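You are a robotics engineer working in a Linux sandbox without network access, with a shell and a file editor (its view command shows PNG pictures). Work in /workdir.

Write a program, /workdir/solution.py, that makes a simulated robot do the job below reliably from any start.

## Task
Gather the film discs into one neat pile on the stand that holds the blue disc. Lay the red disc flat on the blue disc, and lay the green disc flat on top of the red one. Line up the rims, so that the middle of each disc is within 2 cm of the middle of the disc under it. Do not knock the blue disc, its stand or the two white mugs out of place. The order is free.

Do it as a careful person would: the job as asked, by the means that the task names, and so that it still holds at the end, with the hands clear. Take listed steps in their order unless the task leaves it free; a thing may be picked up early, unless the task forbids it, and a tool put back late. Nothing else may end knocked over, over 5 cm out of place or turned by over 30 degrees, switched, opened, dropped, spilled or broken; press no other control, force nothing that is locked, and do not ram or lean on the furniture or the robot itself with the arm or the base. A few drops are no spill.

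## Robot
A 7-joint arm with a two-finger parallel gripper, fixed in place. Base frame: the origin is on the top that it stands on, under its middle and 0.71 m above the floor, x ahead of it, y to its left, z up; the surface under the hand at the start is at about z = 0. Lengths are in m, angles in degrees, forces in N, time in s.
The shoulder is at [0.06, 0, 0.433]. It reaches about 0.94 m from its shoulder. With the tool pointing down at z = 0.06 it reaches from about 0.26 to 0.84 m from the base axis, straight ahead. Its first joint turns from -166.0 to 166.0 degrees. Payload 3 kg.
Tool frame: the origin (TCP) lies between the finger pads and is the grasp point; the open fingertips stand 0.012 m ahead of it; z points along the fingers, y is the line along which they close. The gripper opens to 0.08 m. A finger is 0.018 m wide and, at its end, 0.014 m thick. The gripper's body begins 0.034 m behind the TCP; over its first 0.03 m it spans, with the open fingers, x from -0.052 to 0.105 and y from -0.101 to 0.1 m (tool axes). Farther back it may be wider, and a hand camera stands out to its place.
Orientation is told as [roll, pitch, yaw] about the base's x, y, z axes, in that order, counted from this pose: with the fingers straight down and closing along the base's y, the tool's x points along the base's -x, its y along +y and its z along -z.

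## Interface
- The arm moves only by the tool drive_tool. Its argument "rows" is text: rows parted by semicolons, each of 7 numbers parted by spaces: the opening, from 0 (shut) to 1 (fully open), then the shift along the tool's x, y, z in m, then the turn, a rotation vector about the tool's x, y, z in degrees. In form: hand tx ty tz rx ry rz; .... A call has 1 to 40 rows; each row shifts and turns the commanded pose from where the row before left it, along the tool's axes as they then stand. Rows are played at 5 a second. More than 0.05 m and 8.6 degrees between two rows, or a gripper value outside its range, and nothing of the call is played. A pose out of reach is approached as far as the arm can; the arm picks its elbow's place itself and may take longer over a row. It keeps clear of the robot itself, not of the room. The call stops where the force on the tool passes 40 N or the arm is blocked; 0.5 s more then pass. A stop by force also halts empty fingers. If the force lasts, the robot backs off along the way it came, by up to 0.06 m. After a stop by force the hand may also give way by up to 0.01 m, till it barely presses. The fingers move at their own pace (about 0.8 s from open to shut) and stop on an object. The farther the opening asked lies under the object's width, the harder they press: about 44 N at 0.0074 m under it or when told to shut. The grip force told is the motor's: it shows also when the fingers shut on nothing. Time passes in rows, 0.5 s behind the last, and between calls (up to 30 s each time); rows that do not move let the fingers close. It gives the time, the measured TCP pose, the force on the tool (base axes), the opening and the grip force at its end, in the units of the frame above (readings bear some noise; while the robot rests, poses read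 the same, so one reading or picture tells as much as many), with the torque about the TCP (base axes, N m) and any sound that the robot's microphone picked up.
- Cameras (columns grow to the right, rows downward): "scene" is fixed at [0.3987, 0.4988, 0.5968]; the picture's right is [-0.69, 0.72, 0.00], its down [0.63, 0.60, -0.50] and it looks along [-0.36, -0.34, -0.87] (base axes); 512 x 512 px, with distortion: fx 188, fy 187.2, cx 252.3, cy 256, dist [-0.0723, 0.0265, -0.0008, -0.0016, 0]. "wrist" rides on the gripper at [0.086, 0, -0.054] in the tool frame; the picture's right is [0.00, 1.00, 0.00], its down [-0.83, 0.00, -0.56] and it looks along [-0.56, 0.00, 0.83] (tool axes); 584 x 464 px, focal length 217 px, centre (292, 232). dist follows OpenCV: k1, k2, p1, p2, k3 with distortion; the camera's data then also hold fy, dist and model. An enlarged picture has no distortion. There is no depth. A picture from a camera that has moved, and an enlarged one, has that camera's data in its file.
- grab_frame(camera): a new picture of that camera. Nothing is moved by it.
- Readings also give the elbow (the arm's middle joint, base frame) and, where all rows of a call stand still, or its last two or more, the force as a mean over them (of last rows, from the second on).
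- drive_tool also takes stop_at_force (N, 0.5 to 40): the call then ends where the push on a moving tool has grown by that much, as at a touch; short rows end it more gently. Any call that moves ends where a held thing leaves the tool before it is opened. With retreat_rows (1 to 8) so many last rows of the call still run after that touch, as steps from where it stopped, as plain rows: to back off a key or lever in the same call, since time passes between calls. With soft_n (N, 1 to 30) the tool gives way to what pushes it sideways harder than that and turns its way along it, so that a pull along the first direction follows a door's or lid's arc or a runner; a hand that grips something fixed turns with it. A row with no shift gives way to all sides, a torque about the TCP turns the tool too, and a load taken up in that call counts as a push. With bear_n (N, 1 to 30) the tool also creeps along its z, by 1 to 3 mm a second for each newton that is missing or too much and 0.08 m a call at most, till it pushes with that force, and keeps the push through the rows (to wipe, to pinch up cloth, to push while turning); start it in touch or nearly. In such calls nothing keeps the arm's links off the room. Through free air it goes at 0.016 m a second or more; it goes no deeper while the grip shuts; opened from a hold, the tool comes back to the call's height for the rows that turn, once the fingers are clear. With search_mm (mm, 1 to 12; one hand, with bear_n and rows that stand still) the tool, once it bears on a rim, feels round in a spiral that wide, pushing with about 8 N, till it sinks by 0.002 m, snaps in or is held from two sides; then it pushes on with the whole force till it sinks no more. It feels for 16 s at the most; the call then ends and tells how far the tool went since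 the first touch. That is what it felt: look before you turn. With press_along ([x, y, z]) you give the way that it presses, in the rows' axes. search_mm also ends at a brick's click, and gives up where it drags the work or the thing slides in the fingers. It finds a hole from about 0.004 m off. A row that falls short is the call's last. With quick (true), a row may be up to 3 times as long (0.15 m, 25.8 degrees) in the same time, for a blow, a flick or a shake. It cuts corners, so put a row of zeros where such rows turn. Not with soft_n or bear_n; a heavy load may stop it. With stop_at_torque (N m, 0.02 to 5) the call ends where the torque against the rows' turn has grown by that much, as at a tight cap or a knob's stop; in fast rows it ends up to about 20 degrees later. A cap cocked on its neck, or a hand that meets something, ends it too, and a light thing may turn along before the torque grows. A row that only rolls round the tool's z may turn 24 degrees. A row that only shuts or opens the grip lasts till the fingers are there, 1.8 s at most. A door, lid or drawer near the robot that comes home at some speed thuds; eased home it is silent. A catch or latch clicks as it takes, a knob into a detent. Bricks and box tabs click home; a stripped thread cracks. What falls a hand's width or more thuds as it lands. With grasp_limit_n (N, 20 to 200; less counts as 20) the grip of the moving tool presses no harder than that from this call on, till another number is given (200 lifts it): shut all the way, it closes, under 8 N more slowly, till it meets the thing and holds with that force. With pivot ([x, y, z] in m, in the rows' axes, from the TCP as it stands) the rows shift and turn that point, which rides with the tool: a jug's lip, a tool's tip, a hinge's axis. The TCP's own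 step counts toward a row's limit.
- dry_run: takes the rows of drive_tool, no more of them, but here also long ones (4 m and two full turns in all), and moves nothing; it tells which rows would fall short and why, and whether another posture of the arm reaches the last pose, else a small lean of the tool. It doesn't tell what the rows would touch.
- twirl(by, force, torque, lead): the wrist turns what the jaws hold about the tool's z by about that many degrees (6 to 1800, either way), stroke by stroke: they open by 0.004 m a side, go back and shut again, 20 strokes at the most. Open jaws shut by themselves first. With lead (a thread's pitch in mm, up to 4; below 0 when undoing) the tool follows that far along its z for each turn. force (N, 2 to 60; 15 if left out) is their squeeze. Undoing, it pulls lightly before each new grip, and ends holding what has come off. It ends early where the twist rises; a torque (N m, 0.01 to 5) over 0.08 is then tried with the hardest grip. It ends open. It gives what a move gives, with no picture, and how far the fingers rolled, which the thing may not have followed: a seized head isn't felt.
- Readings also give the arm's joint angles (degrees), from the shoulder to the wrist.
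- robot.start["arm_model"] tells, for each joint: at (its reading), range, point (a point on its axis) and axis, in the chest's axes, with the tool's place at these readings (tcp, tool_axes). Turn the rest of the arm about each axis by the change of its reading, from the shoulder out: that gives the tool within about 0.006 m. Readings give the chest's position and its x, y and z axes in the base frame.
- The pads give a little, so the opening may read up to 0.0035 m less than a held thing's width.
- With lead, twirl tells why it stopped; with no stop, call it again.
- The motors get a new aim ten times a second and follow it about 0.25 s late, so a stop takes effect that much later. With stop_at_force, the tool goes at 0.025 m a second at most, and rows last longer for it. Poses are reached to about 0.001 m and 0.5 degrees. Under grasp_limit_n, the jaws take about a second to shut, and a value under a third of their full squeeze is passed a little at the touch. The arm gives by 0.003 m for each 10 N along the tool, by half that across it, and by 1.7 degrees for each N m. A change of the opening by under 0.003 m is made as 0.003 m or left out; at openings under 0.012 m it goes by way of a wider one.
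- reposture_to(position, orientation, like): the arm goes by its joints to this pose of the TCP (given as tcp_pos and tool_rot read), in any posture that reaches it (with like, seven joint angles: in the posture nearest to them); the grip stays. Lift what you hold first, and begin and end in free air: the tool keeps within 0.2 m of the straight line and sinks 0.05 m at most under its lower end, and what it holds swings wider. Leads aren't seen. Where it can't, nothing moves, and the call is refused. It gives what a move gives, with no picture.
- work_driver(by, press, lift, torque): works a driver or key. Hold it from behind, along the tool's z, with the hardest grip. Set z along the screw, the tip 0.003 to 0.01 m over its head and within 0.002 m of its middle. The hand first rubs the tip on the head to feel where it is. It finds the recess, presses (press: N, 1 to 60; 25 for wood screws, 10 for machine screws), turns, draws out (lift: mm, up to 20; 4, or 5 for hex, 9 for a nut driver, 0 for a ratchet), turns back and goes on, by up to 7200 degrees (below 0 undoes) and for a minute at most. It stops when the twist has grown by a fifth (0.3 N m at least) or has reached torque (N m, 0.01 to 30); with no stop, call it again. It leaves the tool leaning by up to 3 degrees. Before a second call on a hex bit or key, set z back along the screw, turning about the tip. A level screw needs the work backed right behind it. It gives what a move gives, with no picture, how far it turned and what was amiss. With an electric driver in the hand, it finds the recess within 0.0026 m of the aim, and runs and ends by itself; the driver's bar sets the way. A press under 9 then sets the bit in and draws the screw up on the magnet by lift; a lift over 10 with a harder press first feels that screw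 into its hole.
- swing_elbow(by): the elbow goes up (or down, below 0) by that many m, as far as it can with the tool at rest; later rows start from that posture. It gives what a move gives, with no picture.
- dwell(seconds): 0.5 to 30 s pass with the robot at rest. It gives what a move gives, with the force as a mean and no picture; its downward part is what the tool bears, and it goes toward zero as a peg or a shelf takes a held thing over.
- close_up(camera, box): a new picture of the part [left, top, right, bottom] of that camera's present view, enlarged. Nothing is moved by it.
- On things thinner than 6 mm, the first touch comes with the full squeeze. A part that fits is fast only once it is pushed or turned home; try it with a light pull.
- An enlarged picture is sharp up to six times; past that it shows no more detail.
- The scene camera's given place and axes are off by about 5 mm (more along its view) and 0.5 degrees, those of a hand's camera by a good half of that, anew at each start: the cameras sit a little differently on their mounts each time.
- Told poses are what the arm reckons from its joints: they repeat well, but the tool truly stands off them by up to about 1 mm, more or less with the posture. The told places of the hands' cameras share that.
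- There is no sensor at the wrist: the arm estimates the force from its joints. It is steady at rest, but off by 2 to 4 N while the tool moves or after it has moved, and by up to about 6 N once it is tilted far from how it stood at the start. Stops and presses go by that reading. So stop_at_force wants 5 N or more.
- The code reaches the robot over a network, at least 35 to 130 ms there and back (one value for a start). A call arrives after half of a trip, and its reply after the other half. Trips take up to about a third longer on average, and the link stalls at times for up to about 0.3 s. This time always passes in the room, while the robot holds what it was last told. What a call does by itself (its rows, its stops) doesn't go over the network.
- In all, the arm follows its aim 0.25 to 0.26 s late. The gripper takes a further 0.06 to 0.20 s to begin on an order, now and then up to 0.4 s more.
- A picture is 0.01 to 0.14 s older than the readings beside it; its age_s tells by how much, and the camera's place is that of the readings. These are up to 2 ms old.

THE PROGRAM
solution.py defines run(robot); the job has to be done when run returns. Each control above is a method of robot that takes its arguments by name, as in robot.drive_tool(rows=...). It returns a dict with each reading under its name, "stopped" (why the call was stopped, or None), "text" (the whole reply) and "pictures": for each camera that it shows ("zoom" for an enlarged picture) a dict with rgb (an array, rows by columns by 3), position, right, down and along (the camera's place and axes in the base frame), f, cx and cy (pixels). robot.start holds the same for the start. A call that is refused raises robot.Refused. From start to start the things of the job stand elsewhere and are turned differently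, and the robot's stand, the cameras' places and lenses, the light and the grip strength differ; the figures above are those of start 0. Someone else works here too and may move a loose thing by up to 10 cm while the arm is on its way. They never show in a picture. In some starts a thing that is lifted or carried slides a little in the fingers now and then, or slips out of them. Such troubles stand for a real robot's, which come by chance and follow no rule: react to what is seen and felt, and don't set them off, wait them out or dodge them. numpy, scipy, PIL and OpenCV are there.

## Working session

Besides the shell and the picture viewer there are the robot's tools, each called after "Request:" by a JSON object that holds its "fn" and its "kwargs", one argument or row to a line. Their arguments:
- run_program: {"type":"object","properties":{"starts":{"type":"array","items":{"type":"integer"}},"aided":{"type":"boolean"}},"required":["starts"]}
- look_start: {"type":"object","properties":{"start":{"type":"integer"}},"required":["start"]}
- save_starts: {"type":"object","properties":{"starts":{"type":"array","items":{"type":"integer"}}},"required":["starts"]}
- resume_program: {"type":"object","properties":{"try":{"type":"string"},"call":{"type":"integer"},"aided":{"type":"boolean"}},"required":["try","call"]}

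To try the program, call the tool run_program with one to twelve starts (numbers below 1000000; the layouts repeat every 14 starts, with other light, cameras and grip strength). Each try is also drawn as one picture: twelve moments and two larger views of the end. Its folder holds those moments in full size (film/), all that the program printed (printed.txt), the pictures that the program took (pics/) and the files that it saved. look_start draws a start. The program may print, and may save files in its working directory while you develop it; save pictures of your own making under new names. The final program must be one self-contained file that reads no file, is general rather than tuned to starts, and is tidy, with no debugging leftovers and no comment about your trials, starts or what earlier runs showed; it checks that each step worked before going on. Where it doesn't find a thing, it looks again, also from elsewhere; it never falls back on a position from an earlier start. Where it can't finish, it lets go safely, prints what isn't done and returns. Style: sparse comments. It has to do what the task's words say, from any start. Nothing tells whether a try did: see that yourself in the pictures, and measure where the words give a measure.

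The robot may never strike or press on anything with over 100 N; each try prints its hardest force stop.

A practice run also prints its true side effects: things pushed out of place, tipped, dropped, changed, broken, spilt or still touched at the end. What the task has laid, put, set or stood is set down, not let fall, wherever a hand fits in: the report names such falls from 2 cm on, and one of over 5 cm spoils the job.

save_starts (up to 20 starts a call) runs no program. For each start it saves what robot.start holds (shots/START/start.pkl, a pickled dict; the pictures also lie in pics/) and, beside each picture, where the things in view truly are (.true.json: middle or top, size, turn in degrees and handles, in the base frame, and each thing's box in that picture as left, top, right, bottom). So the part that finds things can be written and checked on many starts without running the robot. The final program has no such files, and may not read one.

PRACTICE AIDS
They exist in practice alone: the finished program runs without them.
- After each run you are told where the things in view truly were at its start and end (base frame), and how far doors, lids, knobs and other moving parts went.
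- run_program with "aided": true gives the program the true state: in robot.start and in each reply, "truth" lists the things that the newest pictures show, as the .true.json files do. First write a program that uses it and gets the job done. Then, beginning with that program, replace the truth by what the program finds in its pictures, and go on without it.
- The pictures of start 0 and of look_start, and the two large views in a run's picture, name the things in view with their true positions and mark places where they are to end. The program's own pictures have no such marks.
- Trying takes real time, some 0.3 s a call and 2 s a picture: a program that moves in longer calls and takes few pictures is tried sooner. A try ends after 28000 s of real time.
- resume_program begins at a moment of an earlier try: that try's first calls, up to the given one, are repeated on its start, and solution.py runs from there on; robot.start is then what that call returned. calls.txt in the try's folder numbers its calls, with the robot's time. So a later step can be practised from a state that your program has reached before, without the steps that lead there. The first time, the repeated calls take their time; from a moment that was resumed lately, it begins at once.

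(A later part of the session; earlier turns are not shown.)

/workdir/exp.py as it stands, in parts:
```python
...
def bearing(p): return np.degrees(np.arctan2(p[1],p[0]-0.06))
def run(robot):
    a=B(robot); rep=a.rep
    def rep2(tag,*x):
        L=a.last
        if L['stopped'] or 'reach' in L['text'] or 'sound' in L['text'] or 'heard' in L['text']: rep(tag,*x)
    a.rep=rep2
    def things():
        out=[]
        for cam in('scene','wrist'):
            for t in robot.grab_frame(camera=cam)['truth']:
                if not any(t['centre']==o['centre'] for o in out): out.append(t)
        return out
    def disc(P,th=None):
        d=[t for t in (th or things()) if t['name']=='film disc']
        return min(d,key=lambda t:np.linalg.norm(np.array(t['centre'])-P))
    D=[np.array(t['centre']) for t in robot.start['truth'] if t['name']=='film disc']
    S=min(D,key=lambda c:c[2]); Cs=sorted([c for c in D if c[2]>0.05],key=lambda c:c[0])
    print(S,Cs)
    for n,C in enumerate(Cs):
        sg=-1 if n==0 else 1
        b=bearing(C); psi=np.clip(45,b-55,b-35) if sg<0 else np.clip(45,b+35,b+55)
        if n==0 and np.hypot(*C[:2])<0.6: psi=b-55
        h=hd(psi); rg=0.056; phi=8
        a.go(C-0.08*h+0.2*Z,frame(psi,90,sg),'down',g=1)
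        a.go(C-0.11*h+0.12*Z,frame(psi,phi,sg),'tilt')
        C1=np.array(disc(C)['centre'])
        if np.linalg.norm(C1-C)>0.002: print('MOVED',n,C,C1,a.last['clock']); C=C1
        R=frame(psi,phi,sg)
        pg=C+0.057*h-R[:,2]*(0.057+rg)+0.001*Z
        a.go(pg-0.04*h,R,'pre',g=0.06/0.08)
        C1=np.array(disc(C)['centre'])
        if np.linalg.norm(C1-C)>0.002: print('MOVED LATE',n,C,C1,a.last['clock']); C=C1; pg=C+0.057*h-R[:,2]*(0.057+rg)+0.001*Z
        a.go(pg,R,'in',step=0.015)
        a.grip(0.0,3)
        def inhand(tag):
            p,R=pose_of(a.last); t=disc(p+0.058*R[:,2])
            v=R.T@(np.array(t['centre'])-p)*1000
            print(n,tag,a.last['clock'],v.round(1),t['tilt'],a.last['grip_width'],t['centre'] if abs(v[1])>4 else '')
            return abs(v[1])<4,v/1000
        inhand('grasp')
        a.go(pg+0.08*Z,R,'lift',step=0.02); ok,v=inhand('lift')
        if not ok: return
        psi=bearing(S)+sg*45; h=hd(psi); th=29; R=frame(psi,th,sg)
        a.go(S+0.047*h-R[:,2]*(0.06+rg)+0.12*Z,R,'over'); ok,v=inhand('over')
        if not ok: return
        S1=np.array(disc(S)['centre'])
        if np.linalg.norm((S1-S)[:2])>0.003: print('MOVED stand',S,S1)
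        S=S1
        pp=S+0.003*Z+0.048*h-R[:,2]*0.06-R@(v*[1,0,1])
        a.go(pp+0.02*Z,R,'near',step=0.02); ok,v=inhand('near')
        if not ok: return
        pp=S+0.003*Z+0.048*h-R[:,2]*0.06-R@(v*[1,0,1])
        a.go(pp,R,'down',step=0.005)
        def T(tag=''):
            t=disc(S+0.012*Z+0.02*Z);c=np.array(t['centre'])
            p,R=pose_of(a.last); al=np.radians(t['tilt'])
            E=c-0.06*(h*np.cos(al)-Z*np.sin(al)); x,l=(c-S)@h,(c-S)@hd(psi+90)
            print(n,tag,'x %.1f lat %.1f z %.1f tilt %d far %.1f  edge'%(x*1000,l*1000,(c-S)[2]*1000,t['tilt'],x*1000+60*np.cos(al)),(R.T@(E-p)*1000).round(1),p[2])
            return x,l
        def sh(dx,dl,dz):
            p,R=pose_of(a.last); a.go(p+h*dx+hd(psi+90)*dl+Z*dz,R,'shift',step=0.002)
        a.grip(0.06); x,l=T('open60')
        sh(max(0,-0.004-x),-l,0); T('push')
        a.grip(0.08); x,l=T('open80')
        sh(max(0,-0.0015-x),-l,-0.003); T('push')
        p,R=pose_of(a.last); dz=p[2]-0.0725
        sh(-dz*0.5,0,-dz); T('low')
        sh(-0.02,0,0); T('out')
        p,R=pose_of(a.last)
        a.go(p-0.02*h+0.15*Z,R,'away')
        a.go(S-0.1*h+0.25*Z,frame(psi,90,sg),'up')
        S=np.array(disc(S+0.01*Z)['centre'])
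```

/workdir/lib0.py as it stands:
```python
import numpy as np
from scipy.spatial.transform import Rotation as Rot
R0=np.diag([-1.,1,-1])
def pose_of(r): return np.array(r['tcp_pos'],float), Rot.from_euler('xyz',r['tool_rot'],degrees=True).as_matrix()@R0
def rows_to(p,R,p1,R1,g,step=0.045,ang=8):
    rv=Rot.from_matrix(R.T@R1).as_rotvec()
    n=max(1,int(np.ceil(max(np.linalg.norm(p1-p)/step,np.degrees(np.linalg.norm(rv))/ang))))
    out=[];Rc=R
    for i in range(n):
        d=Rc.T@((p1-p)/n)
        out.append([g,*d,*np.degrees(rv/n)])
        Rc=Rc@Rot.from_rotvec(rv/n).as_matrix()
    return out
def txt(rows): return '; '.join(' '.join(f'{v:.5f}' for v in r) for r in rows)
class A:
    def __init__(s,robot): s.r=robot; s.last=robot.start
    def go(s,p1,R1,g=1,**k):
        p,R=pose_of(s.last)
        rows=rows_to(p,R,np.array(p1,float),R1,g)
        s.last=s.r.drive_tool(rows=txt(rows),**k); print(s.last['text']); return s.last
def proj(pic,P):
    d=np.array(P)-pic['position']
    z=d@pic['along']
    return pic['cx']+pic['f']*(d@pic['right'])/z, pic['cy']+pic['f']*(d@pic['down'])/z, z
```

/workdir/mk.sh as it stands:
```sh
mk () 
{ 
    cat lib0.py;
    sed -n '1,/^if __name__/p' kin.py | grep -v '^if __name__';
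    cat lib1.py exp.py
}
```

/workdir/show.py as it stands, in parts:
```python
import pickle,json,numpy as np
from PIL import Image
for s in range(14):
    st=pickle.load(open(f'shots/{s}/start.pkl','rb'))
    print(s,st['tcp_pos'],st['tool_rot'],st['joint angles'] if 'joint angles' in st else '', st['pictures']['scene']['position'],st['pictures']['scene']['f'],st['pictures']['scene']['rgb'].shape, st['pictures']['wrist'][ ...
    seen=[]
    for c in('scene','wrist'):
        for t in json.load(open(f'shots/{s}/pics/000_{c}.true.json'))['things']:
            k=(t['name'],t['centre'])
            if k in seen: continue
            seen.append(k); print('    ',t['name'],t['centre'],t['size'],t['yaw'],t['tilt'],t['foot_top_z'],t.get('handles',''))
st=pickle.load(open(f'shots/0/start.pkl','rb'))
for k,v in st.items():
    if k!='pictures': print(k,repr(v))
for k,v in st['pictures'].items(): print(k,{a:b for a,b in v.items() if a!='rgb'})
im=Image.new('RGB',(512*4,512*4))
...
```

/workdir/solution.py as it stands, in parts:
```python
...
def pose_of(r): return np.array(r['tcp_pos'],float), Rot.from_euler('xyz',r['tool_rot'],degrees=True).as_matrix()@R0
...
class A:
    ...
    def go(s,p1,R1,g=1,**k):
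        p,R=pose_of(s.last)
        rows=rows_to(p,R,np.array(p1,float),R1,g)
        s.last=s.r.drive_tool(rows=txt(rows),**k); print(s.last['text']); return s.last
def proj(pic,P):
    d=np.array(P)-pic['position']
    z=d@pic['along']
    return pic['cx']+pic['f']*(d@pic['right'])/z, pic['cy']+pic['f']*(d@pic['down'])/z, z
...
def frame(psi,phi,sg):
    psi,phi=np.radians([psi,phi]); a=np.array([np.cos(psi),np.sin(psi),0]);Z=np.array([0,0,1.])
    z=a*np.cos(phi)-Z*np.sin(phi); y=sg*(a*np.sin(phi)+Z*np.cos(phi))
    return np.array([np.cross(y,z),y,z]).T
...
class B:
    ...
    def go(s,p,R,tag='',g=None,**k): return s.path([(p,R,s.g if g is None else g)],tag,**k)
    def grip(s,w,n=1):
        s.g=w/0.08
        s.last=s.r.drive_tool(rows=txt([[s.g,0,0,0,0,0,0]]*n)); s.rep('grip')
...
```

Request:
{"fn": "run_program", "kwargs": {
  "starts": [0,1,2,3,4,5],
  "aided": true
}}

```text
start 0: the program ran to its end; ended at 74 s after 90 calls; force stops 0; side effects: none; picture: runs/008_start0/film.png
truly, at the start (base frame, m): film disc middle [0.039, 0.535, 0.096], turned -45.0 degrees; film disc middle [0.438, 0.552, 0.023], turned -45.0 degrees; film disc middle [0.516, 0.262, 0.096], turned -45.0 degrees; mug middle [0.052, 0.547, 0.048], turned 45.0 degrees
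truly, at the end (base frame, m): film disc middle [0.437, 0.552, 0.024], turned -74.0 degrees; film disc middle [0.437, 0.551, 0.026], turned -9.0 degrees; first disc stand middle [0.438, 0.552, 0.017], turned -45.0 degrees; mug middle [0.529, 0.275, 0.048], turned 45.0 degrees
[0.438 0.552 0.023] [array([0.039, 0.535, 0.096]), array([0.516, 0.262, 0.096])]
0 grasp 12.4 [ 0.5  1.  57.4] 8 0.001 
0 lift 14.0 [ 0.8  0.5 57.3] 8 0.001 
0 over 17.6 [ 0.9  0.8 57.8] 29 0.001 
0 near 20.5 [ 0.6  0.8 57.4] 29 0.001 
0 open60 x -10.2 lat -0.1 z 17.0 tilt 16 far 47.5  edge [ 1.2 29.2  1.4] 0.0827
0 push x -4.3 lat -1.2 z 16.0 tilt 15 far 53.7  edge [ 2.1 31.1  1.6] 0.0825
0 open80 x -4.3 lat -1.2 z 12.0 tilt 11 far 54.6  edge [ 2.2 39.4  5.2] 0.0834
0 push x -1.2 lat -0.8 z 10.0 tilt 9 far 58.1  edge [ 2.4 40.6  5.2] 0.0804
0 low x -1.2 lat -0.8 z 5.0 tilt 4 far 58.7  edge [ 2.5 40.5  9.4] 0.0721
0 out x -1.0 lat 0.2 z 1.0 tilt 0 far 59.0  edge [ 1.1 37.3 30.9] 0.0716
1 grasp 49.6 [-0.2 -0.4 57.5] 8 0.0011 
1 lift 51.5 [-0.3 -0.2 57.4] 8 0.0011 
1 over 54.7 [ 0.1 -1.1 58.7] 29 0.0011 
1 near 56.8 [ 0.5 -1.  58.4] 29 0.0011 
1 open60 x -10.0 lat 0.9 z 17.0 tilt 15 far 47.9  edge [  0.4 -30.8   2.6] 0.0848
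1 push x -3.9 lat 0.7 z 17.0 tilt 15 far 54.0  edge [  1.2 -30.4   2.3] 0.0842
1 open80 x -5.1 lat -0.1 z 12.0 tilt 10 far 54.0  edge [  0.4 -40.3   5.2] 0.0842
1 push x -1.0 lat 0.2 z 10.0 tilt 8 far 58.4  edge [  0.9 -40.6   6. ] 0.0808
1 low x -1.0 lat 0.2 z 6.0 tilt 4 far 58.9  edge [  0.9 -39.4   9.6] 0.0733
1 out x -1.0 lat 0.2 z 2.0 tilt 0 far 59.0  edge [  1.1 -35.9  31.1] 0.0725

start 1: the program ran to its end; ended at 65 s after 90 calls; force stops 0; side effects: disc doesn't lie flat; picture: runs/008_start1/film.png
truly, at the start (base frame, m): film disc middle [0.038, 0.74, 0.096], turned -45.0 degrees; film disc middle [0.438, 0.552, 0.023], turned -45.0 degrees; film disc middle [0.516, 0.262, 0.096], turned -45.0 degrees; first disc stand middle [0.438, 0.552, 0.017], turned -45.0 degrees; mug middle [0.529, 0.274, 0.048], turned 45.0 degrees; mug middle [0.051, 0.752, 0.048], turned 45.0 degrees
truly, at the end (base frame, m): film disc middle [0.342, 0.551, 0.015], turned -67.0 degrees; film disc middle [0.437, 0.552, 0.023], turned -44.0 degrees; film disc middle [0.261, 0.533, 0.006], turned -8.0 degrees; first disc stand middle [0.438, 0.552, 0.017], turned -45.0 degrees; mug middle [0.529, 0.274, 0.048], turned 45.0 degrees
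[0.438 0.552 0.023] [array([0.038, 0.74 , 0.096]), array([0.516, 0.262, 0.096])]
0 grasp 12.2 [-0.   0.2 57.1] 8 0.001 
0 lift 13.7 [ 0.6  0.6 57.8] 8 0.001 
0 over 16.6 [ 0.3  0.5 65.8] 29 0.0006 
0 near 18.4 [ 0.3  1.4 66.2] 29 0.0005 
0 open60 x -12.2 lat 0.2 z 10.0 tilt 11 far 46.7  edge [ 0.5 41.7 13. ] 0.0872
0 push x -12.2 lat 0.2 z 10.0 tilt 11 far 46.7  edge [-0.2 45.3  5.9] 0.0869
0 open80 x -12.2 lat 0.2 z 10.0 tilt 11 far 46.7  edge [-0.2 45.3  5.8] 0.0869
0 push x -12.2 lat 0.2 z 10.0 tilt 11 far 46.7  edge [-0.2 47.8 -4.6] 0.084
0 low x -3.1 lat -0.4 z 10.0 tilt 15 far 54.8  edge [ 0.6 26.4  1. ] 0.0721
0 out x -1.0 lat 0.2 z 1.0 tilt 1 far 59.0  edge [ 0.3 38.3 30.7] 0.0734
1 grasp 45.8 [-0.7 -0.4 57.2] 8 0.0013 
1 lift 47.2 [-0.1 -0.4 57.5] 8 0.0013 
1 over 49.5 [-0.1 -0.  57.4] 29 0.0013 
1 near 51.3 [-1.1 -0.6 57.8] 29 0.0013 
1 open60 x 0.0 lat 0.0 z 0.0 tilt 0 far 60.0  edge [ -0.5 -55.3  24.7] 0.0834
1 push x 0.0 lat 0.0 z 0.0 tilt 0 far 60.0  edge [ -0.5 -55.3  24.7] 0.0834
1 open80 x 0.0 lat 0.0 z 0.0 tilt 0 far 60.0  edge [ -0.5 -55.3  24.7] 0.0834
1 push x 0.0 lat 0.0 z 0.0 tilt 0 far 60.0  edge [ -0.6 -52.2  22.9] 0.0798
1 low x 0.0 lat 0.0 z 0.0 tilt 0 far 60.0  edge [ -0.6 -44.3  22.2] 0.0725
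1 out x 0.0 lat 0.0 z 0.0 tilt 0 far 60.0  edge [ -0.9 -35.   40.9] 0.0734

start 2: the program ran to its end; ended at 69 s after 90 calls; force stops 0; side effects: none; picture: runs/008_start2/film.png
truly, at the start (base frame, m): film disc middle [0.06, 0.626, 0.096], turned -45.0 degrees; film disc middle [0.438, 0.622, 0.023], turned -45.0 degrees; film disc middle [0.516, 0.332, 0.096], turned -45.0 degrees; mug middle [0.073, 0.638, 0.048], turned 45.0 degrees
truly, at the end (base frame, m): film disc middle [0.437, 0.622, 0.024], turned -75.0 degrees; film disc middle [0.44, 0.623, 0.023], turned -45.0 degrees; film disc middle [0.437, 0.623, 0.026], turned -16.0 degrees; first disc stand middle [0.438, 0.622, 0.017], turned -45.0 degrees; mug middle [0.529, 0.345, 0.048], turned 45.0 degrees
[0.438 0.622 0.023] [array([0.06 , 0.626, 0.096]), array([0.516, 0.332, 0.096])]
0 grasp 12.4 [ 0.2 -0.4 56.3] 8 0.0007 
0 lift 14.2 [ 0.2  0.  57.4] 9 0.0007 
0 over 16.9 [ 0.5  0.3 56.9] 30 0.0007 
0 near 18.9 [ 1.   0.9 56.8] 29 0.0007 
0 open60 x -9.5 lat -0.8 z 16.0 tilt 16 far 48.2  edge [ 1.  29.6  0.8] 0.0818
0 push x -7.0 lat 0.7 z 17.0 tilt 16 far 50.6  edge [ 0.7 30.  -1.9] 0.0818
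0 open80 x -8.0 lat 0.9 z 14.0 tilt 9 far 51.3  edge [ 0.5 40.1  0.8] 0.0818
0 push x -5.1 lat 0.2 z 13.0 tilt 10 far 54.0  edge [-0.2 39.6 -3.9] 0.0791
0 low x -5.1 lat 0.2 z 12.0 tilt 2 far 54.9  edge [ 0.2 40.1 -0.5] 0.0719
0 out x -5.1 lat 0.2 z 10.0 tilt 10 far 54.0  edge [ 0.4 25.  15.2] 0.0726
1 grasp 46.1 [-0.4  0.8 57.4] 8 0.0014 
1 lift 47.9 [-0.1  0.3 57.9] 8 0.0014 
1 over 50.2 [ 0.3  1.  57.1] 29 0.0014 
1 near 52.1 [ 0.5  0.6 57.1] 29 0.0014 
1 open60 x -9.7 lat -1.7 z 13.0 tilt 21 far 46.3  edge [ -1.7 -28.7   2.8] 0.0939
1 push x -4.4 lat -1.0 z 13.0 tilt 21 far 51.6  edge [ -3.1 -28.2   2.9] 0.0936
1 open80 x -6.3 lat -0.5 z 8.0 tilt 16 far 51.4  edge [ -2.6 -38.7   4.7] 0.0936
1 push x -0.2 lat -1.0 z 7.0 tilt 14 far 58.0  edge [ -3.7 -38.6   4. ] 0.0902
1 low x 1.0 lat -4.4 z -7.0 tilt 0 far 61.0  edge [ -7.1 -43.7  17.3] 0.0726
1 out x 1.0 lat -4.4 z -7.0 tilt 0 far 61.0  edge [ -7.1 -34.2  34.8] 0.0728

start 3: the program ran to its end; ended at 75 s after 90 calls; force stops 0; side effects: none; picture: runs/008_start3/film.png
truly, at the start (base frame, m): film disc middle [0.206, 0.643, 0.096], turned -45.0 degrees; film disc middle [0.438, 0.622, 0.023], turned -45.0 degrees; film disc middle [0.516, 0.332, 0.096], turned -45.0 degrees; mug middle [0.529, 0.345, 0.048], turned 45.0 degrees; first disc stand middle [0.438, 0.622, 0.017], turned -45.0 degrees; mug middle [0.218, 0.655, 0.048], turned 45.0 degrees
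truly, at the end (base frame, m): film disc middle [0.439, 0.622, 0.023], turned -45.0 degrees; film disc middle [0.437, 0.622, 0.026], turned -13.0 degrees; first disc stand middle [0.438, 0.622, 0.017], turned -45.0 degrees; mug middle [0.529, 0.345, 0.048], turned 45.0 degrees; mug middle [0.218, 0.655, 0.048], turned 45.0 degrees
[0.438 0.622 0.023] [array([0.206, 0.643, 0.096]), array([0.516, 0.332, 0.096])]
0 grasp 12.5 [ 0.3 -0.3 56.9] 8 0.001 
0 lift 14.3 [ 0.7 -0.6 57.2] 8 0.001 
0 over 16.4 [ 0.6 -0.  59. ] 29 0.001 
0 near 18.6 [ 0.7  0.9 59.1] 29 0.001 
0 open60 x -11.4 lat -0.3 z 17.0 tilt 16 far 46.3  edge [ 0.2 29.5  2. ] 0.0833
0 push x -3.4 lat -1.2 z 17.0 tilt 16 far 54.3  edge [ 1.4 28.6  2.6] 0.0828
0 open80 x -4.4 lat -1.0 z 11.0 tilt 10 far 54.7  edge [ 1.2 40.3  6.6] 0.0828
0 push x -0.2 lat -1.0 z 10.0 tilt 9 far 59.0  edge [ 2.1 39.8  7.1] 0.0806
0 low x -0.7 lat 1.2 z 1.0 tilt 0 far 59.3  edge [-0.1 47.3 15.2] 0.0727
0 out x -0.7 lat 1.2 z 1.0 tilt 0 far 59.3  edge [ 0.4 37.2 32.7] 0.0724
1 grasp 49.2 [-0.   1.1 57.2] 8 0.0013 
1 lift 51.0 [ 0.5  0.7 57.7] 8 0.0013 
1 over 54.3 [ 0.8  0.6 56.8] 29 0.0013 
1 near 56.5 [ 0.5  0.8 56.7] 29 0.0013 
1 open60 x -9.2 lat 0.2 z 18.0 tilt 17 far 48.2  edge [  0.2 -28.5   0.9] 0.0849
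1 push x -4.1 lat -0.0 z 18.0 tilt 17 far 53.3  edge [  0.1 -28.5   0.8] 0.0849
1 open80 x -5.1 lat 0.2 z 13.0 tilt 12 far 53.6  edge [  0.3 -38.2   3.7] 0.0847
1 push x -1.2 lat -0.7 z 12.0 tilt 10 far 57.9  edge [ -0.4 -38.5   4.1] 0.0821
1 low x -2.2 lat -0.5 z 6.0 tilt 4 far 57.7  edge [ -0.2 -39.2   7.5] 0.0721
1 out x -1.0 lat 0.2 z 2.0 tilt 0 far 59.0  edge [  0.5 -36.1  30. ] 0.0721

start 4: the program ran to its end; ended at 71 s after 90 calls; force stops 0; side effects: none; picture: runs/008_start4/film.png
truly, at the start (base frame, m): film disc middle [0.175, 0.6, 0.096], turned -45.0 degrees; film disc middle [0.544, 0.587, 0.023], turned -45.0 degrees; film disc middle [0.622, 0.297, 0.096], turned -45.0 degrees; mug middle [0.635, 0.31, 0.048], turned 45.0 degrees
truly, at the end (base frame, m): film disc middle [0.542, 0.587, 0.024], turned -84.0 degrees; film disc middle [0.545, 0.588, 0.023], turned -48.0 degrees; film disc middle [0.543, 0.586, 0.026], turned -11.0 degrees; first disc stand middle [0.544, 0.587, 0.017], turned -45.0 degrees; mug middle [0.635, 0.31, 0.048], turned 45.0 degrees
[0.544 0.587 0.023] [array([0.175, 0.6  , 0.096]), array([0.622, 0.297, 0.096])]
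0 grasp 12.2 [-0.5  0.1 56.8] 8 0.0011 
0 lift 14.0 [-0.2  0.1 57.4] 8 0.0011 
0 over 17.4 [-0.4  0.3 56.9] 29 0.0011 
0 near 19.4 [ 0.6  1.  56.9] 29 0.0011 
0 open60 x -9.1 lat -0.1 z 17.0 tilt 16 far 48.6  edge [-0.1 29.   1.1] 0.0824
0 push x -5.2 lat -1.5 z 17.0 tilt 16 far 52.5  edge [ 0.7 29.3 -0.2] 0.082
0 open80 x -2.1 lat -0.8 z 11.0 tilt 10 far 57.0  edge [-0.1 38.9  7.2] 0.0819
0 push x -1.1 lat -0.9 z 9.0 tilt 8 far 58.3  edge [ 0.7 39.1  7.9] 0.0783
0 low x -2.0 lat 0.2 z 1.0 tilt 0 far 58.0  edge [ 0.1 47.9 14.6] 0.0729
0 out x -2.0 lat 0.2 z 1.0 tilt 0 far 58.0  edge [ 0.3 37.9 31.2] 0.0723
1 grasp 48.1 [ 0.1  0.3 58. ] 8 0.0013 
1 lift 49.8 [ 0.3 -0.4 58.3] 8 0.0013 
1 over 52.4 [ 0.   0.5 57.8] 29 0.0013 
1 near 54.4 [-0.2 -0.5 57.7] 29 0.0013 
1 open60 x -11.0 lat 0.1 z 18.0 tilt 16 far 46.6  edge [  0.1 -29.3   1.1] 0.0846
1 push x -4.0 lat 0.4 z 18.0 tilt 16 far 53.7  edge [ -0.3 -29.3   1.3] 0.0847
1 open80 x -5.0 lat 0.5 z 13.0 tilt 11 far 53.9  edge [ -0.1 -39.    4.4] 0.0846
1 push x -2.0 lat 0.2 z 12.0 tilt 10 far 57.1  edge [  0.5 -38.6   3.7] 0.0819
1 low x -2.0 lat 0.2 z 6.0 tilt 4 far 57.9  edge [  0.6 -39.5   8.4] 0.0728
1 out x -1.1 lat -0.9 z 2.0 tilt 0 far 58.9  edge [ -0.8 -36.8  30.9] 0.0732

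start 5: the program ran to its end; ended at 74 s after 90 calls; force stops 0; side effects: none; picture: runs/008_start5/film.png
truly, at the start (base frame, m): film disc middle [0.061, 0.485, 0.096], turned -45.0 degrees; film disc middle [0.474, 0.516, 0.023], turned -45.0 degrees; film disc middle [0.551, 0.226, 0.096], turned -45.0 degrees; mug middle [0.073, 0.498, 0.048], turned 45.0 degrees
truly, at the end (base frame, m): film disc middle [0.472, 0.516, 0.024], turned -75.0 degrees; film disc middle [0.474, 0.516, 0.023], turned -45.0 degrees; film disc middle [0.473, 0.515, 0.026], turned -7.0 degrees; first disc stand middle [0.474, 0.516, 0.017], turned -45.0 degrees; mug middle [0.564, 0.239, 0.048], turned 45.0 degrees
[0.474 0.516 0.023] [array([0.061, 0.485, 0.096]), array([0.551, 0.226, 0.096])]
tilt 7.0 [-0.0259  0.4248  0.228 ] err [ 3.3366  2.7075 12.    ] [-7.22 10.57 -0.17] w 0.0802 0.0 F [-0.2, 0.1, 1.4] q [128.5, 15.8, -4.9, 145.4, -83.4, 68.8, 69.8] None ["out of reach, approached as far as the arm can: row 11 (row 11: the arm would meet the robot's body; short by 0.006 m and 6.0 degrees)"]
0 grasp 12.5 [-0.5 -0.6 56.6] 8 0.0011 
0 lift 14.3 [-0.7 -0.3 56.4] 8 0.0011 
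0 over 18.3 [-0.4 -0.3 57.6] 29 0.0011 
0 near 21.1 [-0.5 -0.6 56.8] 29 0.0011 
0 open60 x -10.0 lat 0.1 z 18.0 tilt 17 far 47.3  edge [-1.2 27.7  0.8] 0.0831
0 push x -4.1 lat -0.6 z 18.0 tilt 17 far 53.3  edge [ 0.2 27.8  0.5] 0.0831
0 open80 x -5.1 lat -0.4 z 12.0 tilt 11 far 53.8  edge [ 0.1 39.4  4.4] 0.083
0 push x -1.1 lat -0.9 z 11.0 tilt 10 far 58.0  edge [ 0.6 39.   4. ] 0.0804
0 low x -2.0 lat 0.2 z 6.0 tilt 5 far 57.8  edge [-0.4 39.6  7.3] 0.0724
0 out x -2.0 lat 0.2 z 1.0 tilt 0 far 58.0  edge [-0.8 38.9 29.8] 0.0725
1 grasp 50.8 [-0.  -0.2 58.8] 8 0.0011 
1 lift 52.6 [-0.6 -0.1 58.5] 8 0.0011 
1 over 55.1 [-0.5 -0.7 58.6] 29 0.0011 
1 near 57.3 [ 0.  -0.8 58.9] 29 0.0011 
1 open60 x -11.0 lat 0.2 z 17.0 tilt 15 far 46.9  edge [ -0.3 -30.2   2.2] 0.084
1 push x -4.0 lat 0.4 z 17.0 tilt 15 far 54.0  edge [  0.6 -29.7   2.1] 0.0835
1 open80 x -5.0 lat 0.6 z 12.0 tilt 10 far 54.1  edge [  0.7 -39.3   5.2] 0.0833
1 push x -1.0 lat 0.1 z 10.0 tilt 9 far 58.3  edge [  1.1 -39.7   5.6] 0.0808
1 low x -1.0 lat 0.1 z 5.0 tilt 3 far 58.9  edge [  0.6 -40.2  10. ] 0.0721
1 out x -1.1 lat -0.9 z 2.0 tilt 0 far 58.9  edge [  0.6 -36.2  30.7] 0.0725
```

```bash
cd /workdir; python - <<'E'
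s=open('exp.py').read()
s=s.replace("def run(robot):\n","_f=open('log.txt','w')\ndef print(*a): _f.write(' '.join(map(str,a))+'\\n'); _f.flush()\ndef run(robot):\n")
s=s.replace("rg=0.056","rg=0.050")
s=s.replace("for cam in('scene','wrist'):","for cam in('wrist','scene'):\n            if cam=='scene' and sum(t['name']=='film disc' for t in out)>=need: break")
s=s.replace("def things():","def things(need=9):")
s=s.replace("0.048*h","0.057*h")
s=s.replace("        a.grip(0.06); x,l=T('open60')\n        sh(max(0,-0.004-x),-l,0); T('push')\n","""        a.grip(0.016); T('open16')
        back=max(0,0.057-v[2])
        p,R=pose_of(a.last); a.go(p-back*R[:,2],R,step=0.002); T('back')
        a.grip(0.06); x,l=T('open60')
        sh(max(0,-0.001-x),-l,0)
""")
s=s.replace("sh(max(0,-0.0015-x),-l,-0.003); T('push')","sh(max(0,-0.001-x),-l,-0.003)")
s=s.replace("sh(-0.02,0,0); T('out')","sh(-0.02,0,0); x,l=T('out')\n        if np.hypot(x,l)>0.004: return")
s=s.replace("        S=np.array(disc(S+0.01*Z)['centre'])\n","        S=S+0.0016*Z\n")
s=s.replace("        S=S1\n","        S=np.r_[S1[:2],S[2]] if np.linalg.norm((S1-S)[:2])>0.003 else S\n")
open('exp.py','w').write(s)
E
. mk.sh; mk > solution.py
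```

```text
(no output)
```

Request:
{"fn": "run_program", "kwargs": {
  "starts": [1,2,6,7,8,9,10,11,12,13,14,15],
  "aided": true
}}

```text
start 1: the program ran to its end; ended at 67 s after 90 calls; force stops 0; side effects: none; picture: runs/009_start1/film.png
truly, at the start (base frame, m): film disc middle [0.038, 0.74, 0.096], turned -45.0 degrees; film disc middle [0.438, 0.552, 0.023], turned -45.0 degrees; film disc middle [0.516, 0.262, 0.096], turned -45.0 degrees; first disc stand middle [0.438, 0.552, 0.017], turned -45.0 degrees; mug middle [0.529, 0.274, 0.048], turned 45.0 degrees; mug middle [0.051, 0.752, 0.048], turned 45.0 degrees
truly, at the end (base frame, m): film disc middle [0.437, 0.552, 0.024], turned -80.0 degrees; film disc middle [0.44, 0.552, 0.023], turned -44.0 degrees; film disc middle [0.438, 0.551, 0.026], turned -10.0 degrees; first disc stand middle [0.438, 0.552, 0.017], turned -45.0 degrees; mug middle [0.529, 0.275, 0.048], turned 45.0 degrees

start 2: the program ran to its end; ended at 70 s after 90 calls; force stops 0; side effects: none; picture: runs/009_start2/film.png
truly, at the start (base frame, m): film disc middle [0.06, 0.626, 0.096], turned -45.0 degrees; film disc middle [0.438, 0.622, 0.023], turned -45.0 degrees; film disc middle [0.516, 0.332, 0.096], turned -45.0 degrees; mug middle [0.073, 0.638, 0.048], turned 45.0 degrees
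truly, at the end (base frame, m): film disc middle [0.438, 0.623, 0.024], turned -77.0 degrees; film disc middle [0.438, 0.621, 0.026], turned -13.0 degrees; first disc stand middle [0.438, 0.622, 0.017], turned -45.0 degrees; mug middle [0.529, 0.345, 0.048], turned 45.0 degrees

start 6: the program ran to its end; ended at 69 s after 90 calls; force stops 0; side effects: none; picture: runs/009_start6/film.png
truly, at the start (base frame, m): film disc middle [0.269, 0.579, 0.096], turned -45.0 degrees; film disc middle [0.509, 0.552, 0.023], turned -45.0 degrees; film disc middle [0.587, 0.262, 0.096], turned -45.0 degrees; mug middle [0.282, 0.592, 0.048], turned 45.0 degrees
truly, at the end (base frame, m): film disc middle [0.508, 0.553, 0.024], turned -75.0 degrees; film disc middle [0.509, 0.552, 0.023], turned -45.0 degrees; film disc middle [0.509, 0.552, 0.026], turned -10.0 degrees; first disc stand middle [0.509, 0.552, 0.017], turned -45.0 degrees; mug middle [0.599, 0.275, 0.048], turned 45.0 degrees; mug middle [0.282, 0.592, 0.048], turned 45.0 degrees

start 7: the program ran to its end; ended at 73 s after 90 calls; force stops 0; side effects: none; picture: runs/009_start7/film.png
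truly, at the start (base frame, m): film disc middle [0.224, 0.79, 0.096], turned -45.0 degrees; film disc middle [0.473, 0.658, 0.023], turned -45.0 degrees; film disc middle [0.551, 0.368, 0.096], turned -45.0 degrees
truly, at the end (base frame, m): film disc middle [0.474, 0.658, 0.024], turned -77.0 degrees; film disc middle [0.472, 0.658, 0.026], turned -15.0 degrees; first disc stand middle [0.473, 0.658, 0.017], turned -45.0 degrees; mug middle [0.564, 0.381, 0.048], turned 45.0 degrees; mug middle [0.236, 0.803, 0.048], turned 45.0 degrees

start 8: the program ran to its end; ended at 68 s after 90 calls; force stops 0; side effects: none; picture: runs/009_start8/film.png
truly, at the start (base frame, m): film disc middle [0.246, 0.603, 0.096], turned -45.0 degrees; film disc middle [0.474, 0.587, 0.023], turned -45.0 degrees; film disc middle [0.551, 0.297, 0.096], turned -45.0 degrees; mug middle [0.564, 0.31, 0.048], turned 45.0 degrees
truly, at the end (base frame, m): film disc middle [0.473, 0.588, 0.024], turned -74.0 degrees; film disc middle [0.474, 0.587, 0.026], turned -11.0 degrees; first disc stand middle [0.474, 0.587, 0.017], turned -45.0 degrees; mug middle [0.564, 0.31, 0.048], turned 45.0 degrees; mug middle [0.259, 0.615, 0.048], turned 45.0 degrees

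start 9: the program ran to its end; ended at 77 s after 90 calls; force stops 0; side effects: none; picture: runs/009_start9/film.png
truly, at the start (base frame, m): film disc middle [0.058, 0.79, 0.096], turned -45.0 degrees; film disc middle [0.474, 0.587, 0.023], turned -45.0 degrees; film disc middle [0.551, 0.297, 0.096], turned -45.0 degrees
truly, at the end (base frame, m): film disc middle [0.473, 0.587, 0.024], turned -80.0 degrees; film disc middle [0.474, 0.587, 0.026], turned -12.0 degrees; first disc stand middle [0.473, 0.587, 0.017], turned -45.0 degrees; mug middle [0.564, 0.31, 0.048], turned 45.0 degrees

start 10: the program ran to its end; ended at 71 s after 90 calls; force stops 0; side effects: none; picture: runs/009_start10/film.png
truly, at the start (base frame, m): film disc middle [0.036, 0.812, 0.096], turned -45.0 degrees; film disc middle [0.474, 0.587, 0.023], turned -45.0 degrees; film disc middle [0.551, 0.297, 0.096], turned -45.0 degrees; mug middle [0.564, 0.31, 0.048], turned 45.0 degrees; first disc stand middle [0.474, 0.587, 0.017], turned -45.0 degrees
truly, at the end (base frame, m): film disc middle [0.474, 0.586, 0.024], turned -80.0 degrees; film disc middle [0.474, 0.586, 0.026], turned -11.0 degrees; first disc stand middle [0.474, 0.587, 0.017], turned -45.0 degrees; mug middle [0.564, 0.31, 0.048], turned 45.0 degrees

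start 11: the program ran to its end; ended at 70 s after 90 calls; force stops 0; side effects: none; picture: runs/009_start11/film.png
truly, at the start (base frame, m): film disc middle [0.155, 0.65, 0.096], turned -45.0 degrees; film disc middle [0.474, 0.587, 0.023], turned -45.0 degrees; film disc middle [0.552, 0.297, 0.096], turned -45.0 degrees; first disc stand middle [0.474, 0.587, 0.017], turned -45.0 degrees; mug middle [0.168, 0.662, 0.048], turned 45.0 degrees; mug middle [0.564, 0.31, 0.048], turned 45.0 degrees
truly, at the end (base frame, m): film disc middle [0.474, 0.587, 0.024], turned -81.0 degrees; film disc middle [0.474, 0.587, 0.026], turned -13.0 degrees; first disc stand middle [0.474, 0.587, 0.017], turned -45.0 degrees; mug middle [0.564, 0.31, 0.048], turned 45.0 degrees; mug middle [0.167, 0.662, 0.048], turned 45.0 degrees

start 12: the program ran to its end; ended at 68 s after 90 calls; force stops 0; side effects: none; picture: runs/009_start12/film.png
truly, at the start (base frame, m): film disc middle [0.123, 0.726, 0.096], turned -45.0 degrees; film disc middle [0.509, 0.552, 0.023], turned -45.0 degrees; film disc middle [0.587, 0.262, 0.096], turned -45.0 degrees; mug middle [0.135, 0.738, 0.048], turned 45.0 degrees
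truly, at the end (base frame, m): film disc middle [0.509, 0.552, 0.023], turned -45.0 degrees; film disc middle [0.509, 0.551, 0.026], turned -10.0 degrees; first disc stand middle [0.509, 0.552, 0.017], turned -45.0 degrees; mug middle [0.599, 0.275, 0.048], turned 45.0 degrees

start 13: the program ran to its end; ended at 70 s after 90 calls; force stops 0; side effects: none; picture: runs/009_start13/film.png
truly, at the start (base frame, m): film disc middle [0.092, 0.587, 0.096], turned -45.0 degrees; film disc middle [0.438, 0.552, 0.023], turned -45.0 degrees; film disc middle [0.516, 0.262, 0.096], turned -45.0 degrees; mug middle [0.104, 0.6, 0.048], turned 45.0 degrees
truly, at the end (base frame, m): film disc middle [0.437, 0.552, 0.024], turned -66.0 degrees; film disc middle [0.438, 0.552, 0.026], turned -11.0 degrees; first disc stand middle [0.438, 0.552, 0.017], turned -45.0 degrees; mug middle [0.529, 0.274, 0.048], turned 45.0 degrees

start 14: the program ran to its end; ended at 69 s after 90 calls; force stops 0; side effects: none; picture: runs/009_start14/film.png
truly, at the start (base frame, m): film disc middle [0.04, 0.535, 0.096], turned -45.0 degrees; film disc middle [0.438, 0.552, 0.023], turned -45.0 degrees; film disc middle [0.516, 0.262, 0.096], turned -45.0 degrees; mug middle [0.052, 0.547, 0.048], turned 45.0 degrees; first disc stand middle [0.438, 0.552, 0.017], turned -45.0 degrees
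truly, at the end (base frame, m): film disc middle [0.437, 0.553, 0.024], turned -73.0 degrees; film disc middle [0.439, 0.552, 0.023], turned -45.0 degrees; film disc middle [0.438, 0.552, 0.026], turned -9.0 degrees; first disc stand middle [0.438, 0.552, 0.017], turned -45.0 degrees; mug middle [0.529, 0.274, 0.048], turned 45.0 degrees

start 15: the program ran to its end; ended at 70 s after 90 calls; force stops 0; side effects: none; picture: runs/009_start15/film.png
truly, at the start (base frame, m): film disc middle [0.038, 0.74, 0.096], turned -45.0 degrees; film disc middle [0.438, 0.552, 0.023], turned -45.0 degrees; film disc middle [0.516, 0.262, 0.096], turned -45.0 degrees; mug middle [0.529, 0.275, 0.048], turned 45.0 degrees; first disc stand middle [0.438, 0.552, 0.017], turned -45.0 degrees
truly, at the end (base frame, m): film disc middle [0.437, 0.552, 0.024], turned -81.0 degrees; film disc middle [0.438, 0.552, 0.026], turned -10.0 degrees; first disc stand middle [0.438, 0.552, 0.017], turned -45.0 degrees; mug middle [0.529, 0.275, 0.048], turned 45.0 degrees
```

```bash
cd /workdir; cat > summ.py <<'E'
import sys,re
for d in sys.argv[1:]:
    L=open(d+'/log.txt').read().split('\n'); print(d)
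    for n in '01':
        o=[]
        for l in L:
            if not l.startswith(n+' '): continue
            w=l.split()
            if w[1] in('grasp','lift','over','near'):
                v=l[l.index('[')+1:l.index(']')].split(); o.append('%s/%s'%(v[0],v[2])+(' !!'+l if abs(float(v[1]))>4 else ''))
            elif w[1] in('back','open60','open80','low'):
                v=l[l.index('[')+1:l.index(']')].split(); o.append('| %s,%s t%s e%s'%(w[3],w[5],w[9],v[2]))
        print('  ',' '.join(o))
    for l in L[1:]:
        if l and l[0] not in '01': print('   ',l[:60],l[l.find('] ',l.find(' q '))+2:][:200] if ' q ' in l else l[60:])
E
python summ.py runs/009_start*
```

```text
runs/009_start1
   0.5/52.6 0.7/52.8 0.2/56.3 0.6/56. | 2.0,-0.4 t27 e-2.9 | -2.1,-0.6 t16 e-0.1 | -2.1,-0.6 t11 e2.9 | -1.0,0.2 t4 e7.3
   -0.1/51.2 -0.5/51.8 -0.2/51.9 -0.2/51.9 | 3.1,0.4 t26 e-2.4 | -1.0,0.2 t15 e1. | -2.0,0.4 t10 e4. | -2.0,0.4 t4 e7.3
runs/009_start10
   0.8/51.8 0.7/51.9 0.3/58. 0.4/58.2 | 2.8,-1.5 t27 e-0.9 | -1.2,-0.8 t16 e2. | -3.1,-0.5 t10 e5.1 | -0.2,-1.0 t0 e13.2
   -1.3/52. -1.1/52.6 -1.5/52.1 -1./52.5 | 3.0,-0.5 t27 e-1.8 | -1.0,0.2 t16 e1.1 | -2.0,0.3 t11 e4.1 | -1.2,-0.8 t4 e8.4
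runs/009_start11
   -0.2/52.8 -0./52.3 0.4/52.6 -0.4/52. | 3.0,-0.5 t27 e-1.9 | -1.2,-0.8 t16 e0.9 | -2.1,-0.6 t11 e3.8 | -1.0,0.2 t5 e7.3
   -0.7/51.9 -0.3/51.6 -0.6/51.3 -0.7/51.2 | 3.0,-0.5 t26 e-1.5 | 0.0,0.0 t16 e1.9 | -2.1,-0.6 t11 e3.8 | 0.0,0.0 t3 e9.3
runs/009_start12
   0.6/51.6 0.3/52.1 0.9/52. 1.3/52.2 | 2.1,0.8 t27 e-2.6 | -2.0,0.2 t16 e-0.2 | -2.0,0.2 t11 e2.8 | -0.1,-1.0 t5 e7.2
   0.1/52. 0.4/51.5 0.8/51.9 0.6/51.3 | 3.0,-0.3 t26 e-1.8 | -1.0,0.1 t15 e1.5 | -2.0,0.2 t10 e4.5 | -1.0,0.1 t4 e7.6
runs/009_start13
   -0.2/51.6 -0.4/50.6 -0.2/50.6 0.1/51.6 | 3.1,0.4 t27 e-2.5 | -1.0,0.2 t16 e0.1 | -2.0,0.4 t11 e3. | -1.0,0.2 t6 e6.5
   -0.8/52.8 -0.8/53. 0.1/52.4 -0.6/52. | 2.9,-0.6 t27 e-1.5 | -1.2,-0.8 t16 e1.1 | -2.0,0.4 t11 e4. | -1.2,-0.8 t4 e8.4
runs/009_start14
   0.2/51.4 0.1/52. 0.5/51.8 1./51.8 | 3.1,0.4 t28 e-1.6 | 0.2,1.0 t16 e2.4 | -1.0,0.2 t11 e5.2 | -1.0,0.2 t5 e8.8
   -0.3/51.7 -1.1/51.8 -1.2/51.2 -1.1/51.8 | 4.1,0.2 t27 e-1.1 | 0.0,0.0 t16 e2.1 | -2.0,0.4 t11 e4.1 | -1.2,-0.8 t4 e8.3
runs/009_start15
   -0.2/51.8 0.2/52.1 1.6/56. 1.8/55.2 | 3.1,0.4 t28 e-2.3 | -1.0,0.2 t16 e0.9 | -2.0,0.4 t11 e3.8 | -1.0,0.2 t5 e7.4
   -0.5/52.2 0.1/51.9 -0.8/51. -0.4/52.3 | 2.9,-0.6 t27 e-3. | -1.0,0.2 t16 e0.3 | -2.1,-0.6 t11 e3.1 | -1.0,0.2 t4 e7.6
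runs/009_start2
   0.4/51.6 -0.2/51.2 0.1/51.2 -0.5/51.5 | 4.1,0.0 t27 e-0.8 | 0.0,0.0 t16 e1.9 | -1.9,0.5 t11 e3.9 | 0.2,1.0 t0 e13.3
   -0.2/52. -0./51.8 -0./53. 0.1/52.3 | 3.2,0.3 t27 e-2.1 | 0.0,0.0 t16 e1.4 | -1.9,0.5 t11 e3.5 | -1.2,-0.7 t4 e7.7
runs/009_start6
   0.6/51.8 -0.2/51.5 0.4/51.7 0.2/51.3 | 3.0,-0.3 t27 e-2. | -1.0,0.1 t17 e0.6 | -2.1,-0.8 t12 e3.3 | -1.0,0.1 t5 e7.5
   0.6/52. 0.2/51.1 0.4/51.6 0.6/51.9 | 3.0,-0.3 t26 e-2.6 | -1.0,0.1 t15 e0.7 | -2.0,0.2 t10 e3.8 | -1.0,0.1 t4 e7.2
runs/009_start7
   1.2/52.5 1.2/52.8 1.3/52.2 1.3/52.5 | 1.9,-0.4 t27 e-2.6 | -1.2,-0.8 t16 e0.7 | -2.2,-0.5 t10 e4. | 0.0,0.0 t5 e7.6
   -0.6/52.3 -1.4/52.5 0.1/52.7 -1.1/52.5 | 4.1,0.1 t27 e-1.7 | 1.0,-0.2 t16 e1.8 | 0.0,0.0 t11 e5.4 | 0.2,1.0 t0 e13.5
runs/009_start8
   -0.2/52. -0.3/51.7 -0./51.8 0.2/51.8 | 3.1,0.5 t28 e-2. | -1.0,0.2 t16 e0.6 | -2.0,0.3 t11 e3.5 | -1.0,0.2 t5 e7.
   -0./51.9 -0.2/52.8 -0./52.1 0.5/52.3 | 3.1,0.5 t26 e-1.9 | -1.0,0.2 t16 e0.8 | -2.0,0.3 t11 e3.7 | -1.0,0.2 t4 e7.6
runs/009_start9
   -0.4/51.9 0.1/51.2 0.2/51.7 0.4/52.4 | 3.1,0.5 t27 e-2.9 | -0.8,1.2 t16 e-0.1 | -1.0,0.2 t10 e4.5 | -2.0,0.3 t4 e7.1
   -0.7/52.2 -1.3/52.3 -1./52. -0.8/52.2 | 3.0,-0.5 t26 e-1.8 | 0.0,0.0 t15 e2.5 | -2.0,0.3 t10 e4.8 | -1.2,-0.8 t4 e8.1
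```

```bash
cd /workdir; cp exp.py exp_aided.py; python - <<'E'
s=open('exp.py').read()
s=s.replace("    D=[np.array","""    import pickle
    rec=[]
    def snap(tag,P,cam='wrist',half=0.085,full=False,box=None):
        if cam=='scene': pic=robot.start['pictures']['scene']
        else:
            r=robot.grab_frame(camera=cam); pic=r['pictures'][cam]
            if full: rec.append(dict(tag=tag+'_full',pic=pic,truth=r['truth'],pose=pose_of(a.last),cam=cam))
        if box is None:
            u,v,z=proj(pic,P); h=half*pic['f']/z*1.1; H,W=pic['rgb'].shape[:2]
            box=[max(0,int(u-h)),max(0,int(v-h)),min(W,int(u+h)),min(H,int(v+h))]
        try: r=robot.close_up(camera=cam,box=box)
        except robot.Refused as e: print('refused',e); return
        rec.append(dict(tag=tag,pic=r['pictures']['zoom'],truth=r['truth'],pose=pose_of(a.last),cam=cam,P=P))
        pickle.dump(rec,open('rec.pkl','wb'))
    D=[np.array""")
s=s.replace("    for n,C in enumerate(Cs):\n","    for k,P in zip('BRG',[S]+Cs): snap('scene'+k,P,'scene',0.13)\n    for n,C in enumerate(Cs):\n        K='RG'[n]\n")
s=s.replace("        a.go(C-0.08*h+0.2*Z,frame(psi,90,sg),'down',g=1)\n","""        Rv=frame(psi,90,sg)
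        a.go(C-0.03*h+0.12*Z+0.08*Rv[:,0],Rv,'down',g=1); snap(K+'v1',C-0.03*Z,half=0.11,full=True)
        a.go(C-0.09*h+0.11*Z,frame(psi,45,sg),'tilt'); snap(K+'v2',C-0.02*Z,half=0.10)
""")
s=s.replace("a.go(C-0.11*h+0.12*Z,frame(psi,phi,sg),'tilt')","a.go(C-0.10*h+0.07*Z,frame(psi,phi,sg),'tilt'); snap(K+'v3',C-0.02*Z,half=0.10)")
s=s.replace("        a.grip(0.0,3)\n","        snap(K+'v4',C,half=0.07); a.grip(0.0,3)\n")
s=s.replace("        inhand('grasp')\n","        inhand('grasp'); snap(K+'e0',C,box=[232,310,352,405])\n")
s=s.replace("        S1=np.array(disc(S)['centre'])\n","        p,_=pose_of(a.last); snap(K+'over',S,full=True); snap(K+'hs',p+0.052*R[:,2],'scene',0.11)\n        S1=np.array(disc(S)['centre'])\n")
s=s.replace("        a.go(pp,R,'down',step=0.005)\n","        p,_=pose_of(a.last); snap(K+'near',S); snap(K+'e1',C,box=[232,310,352,405]); snap(K+'e2',C,box=[232,100,352,195]); snap(K+'hs2',p+0.052*R[:,2],'scene',0.11)\n        a.go(pp,R,'down',step=0.005)\n")
s=s.replace("x,l=T('open60')","x,l=T('open60'); snap(K+'o60',S+0.015*Z)")
s=s.replace("x,l=T('out')","x,l=T('out'); snap(K+'out',S)")
open('exp.py','w').write(s)
E
. mk.sh; mk > solution.py
```

```text
(no output)
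```

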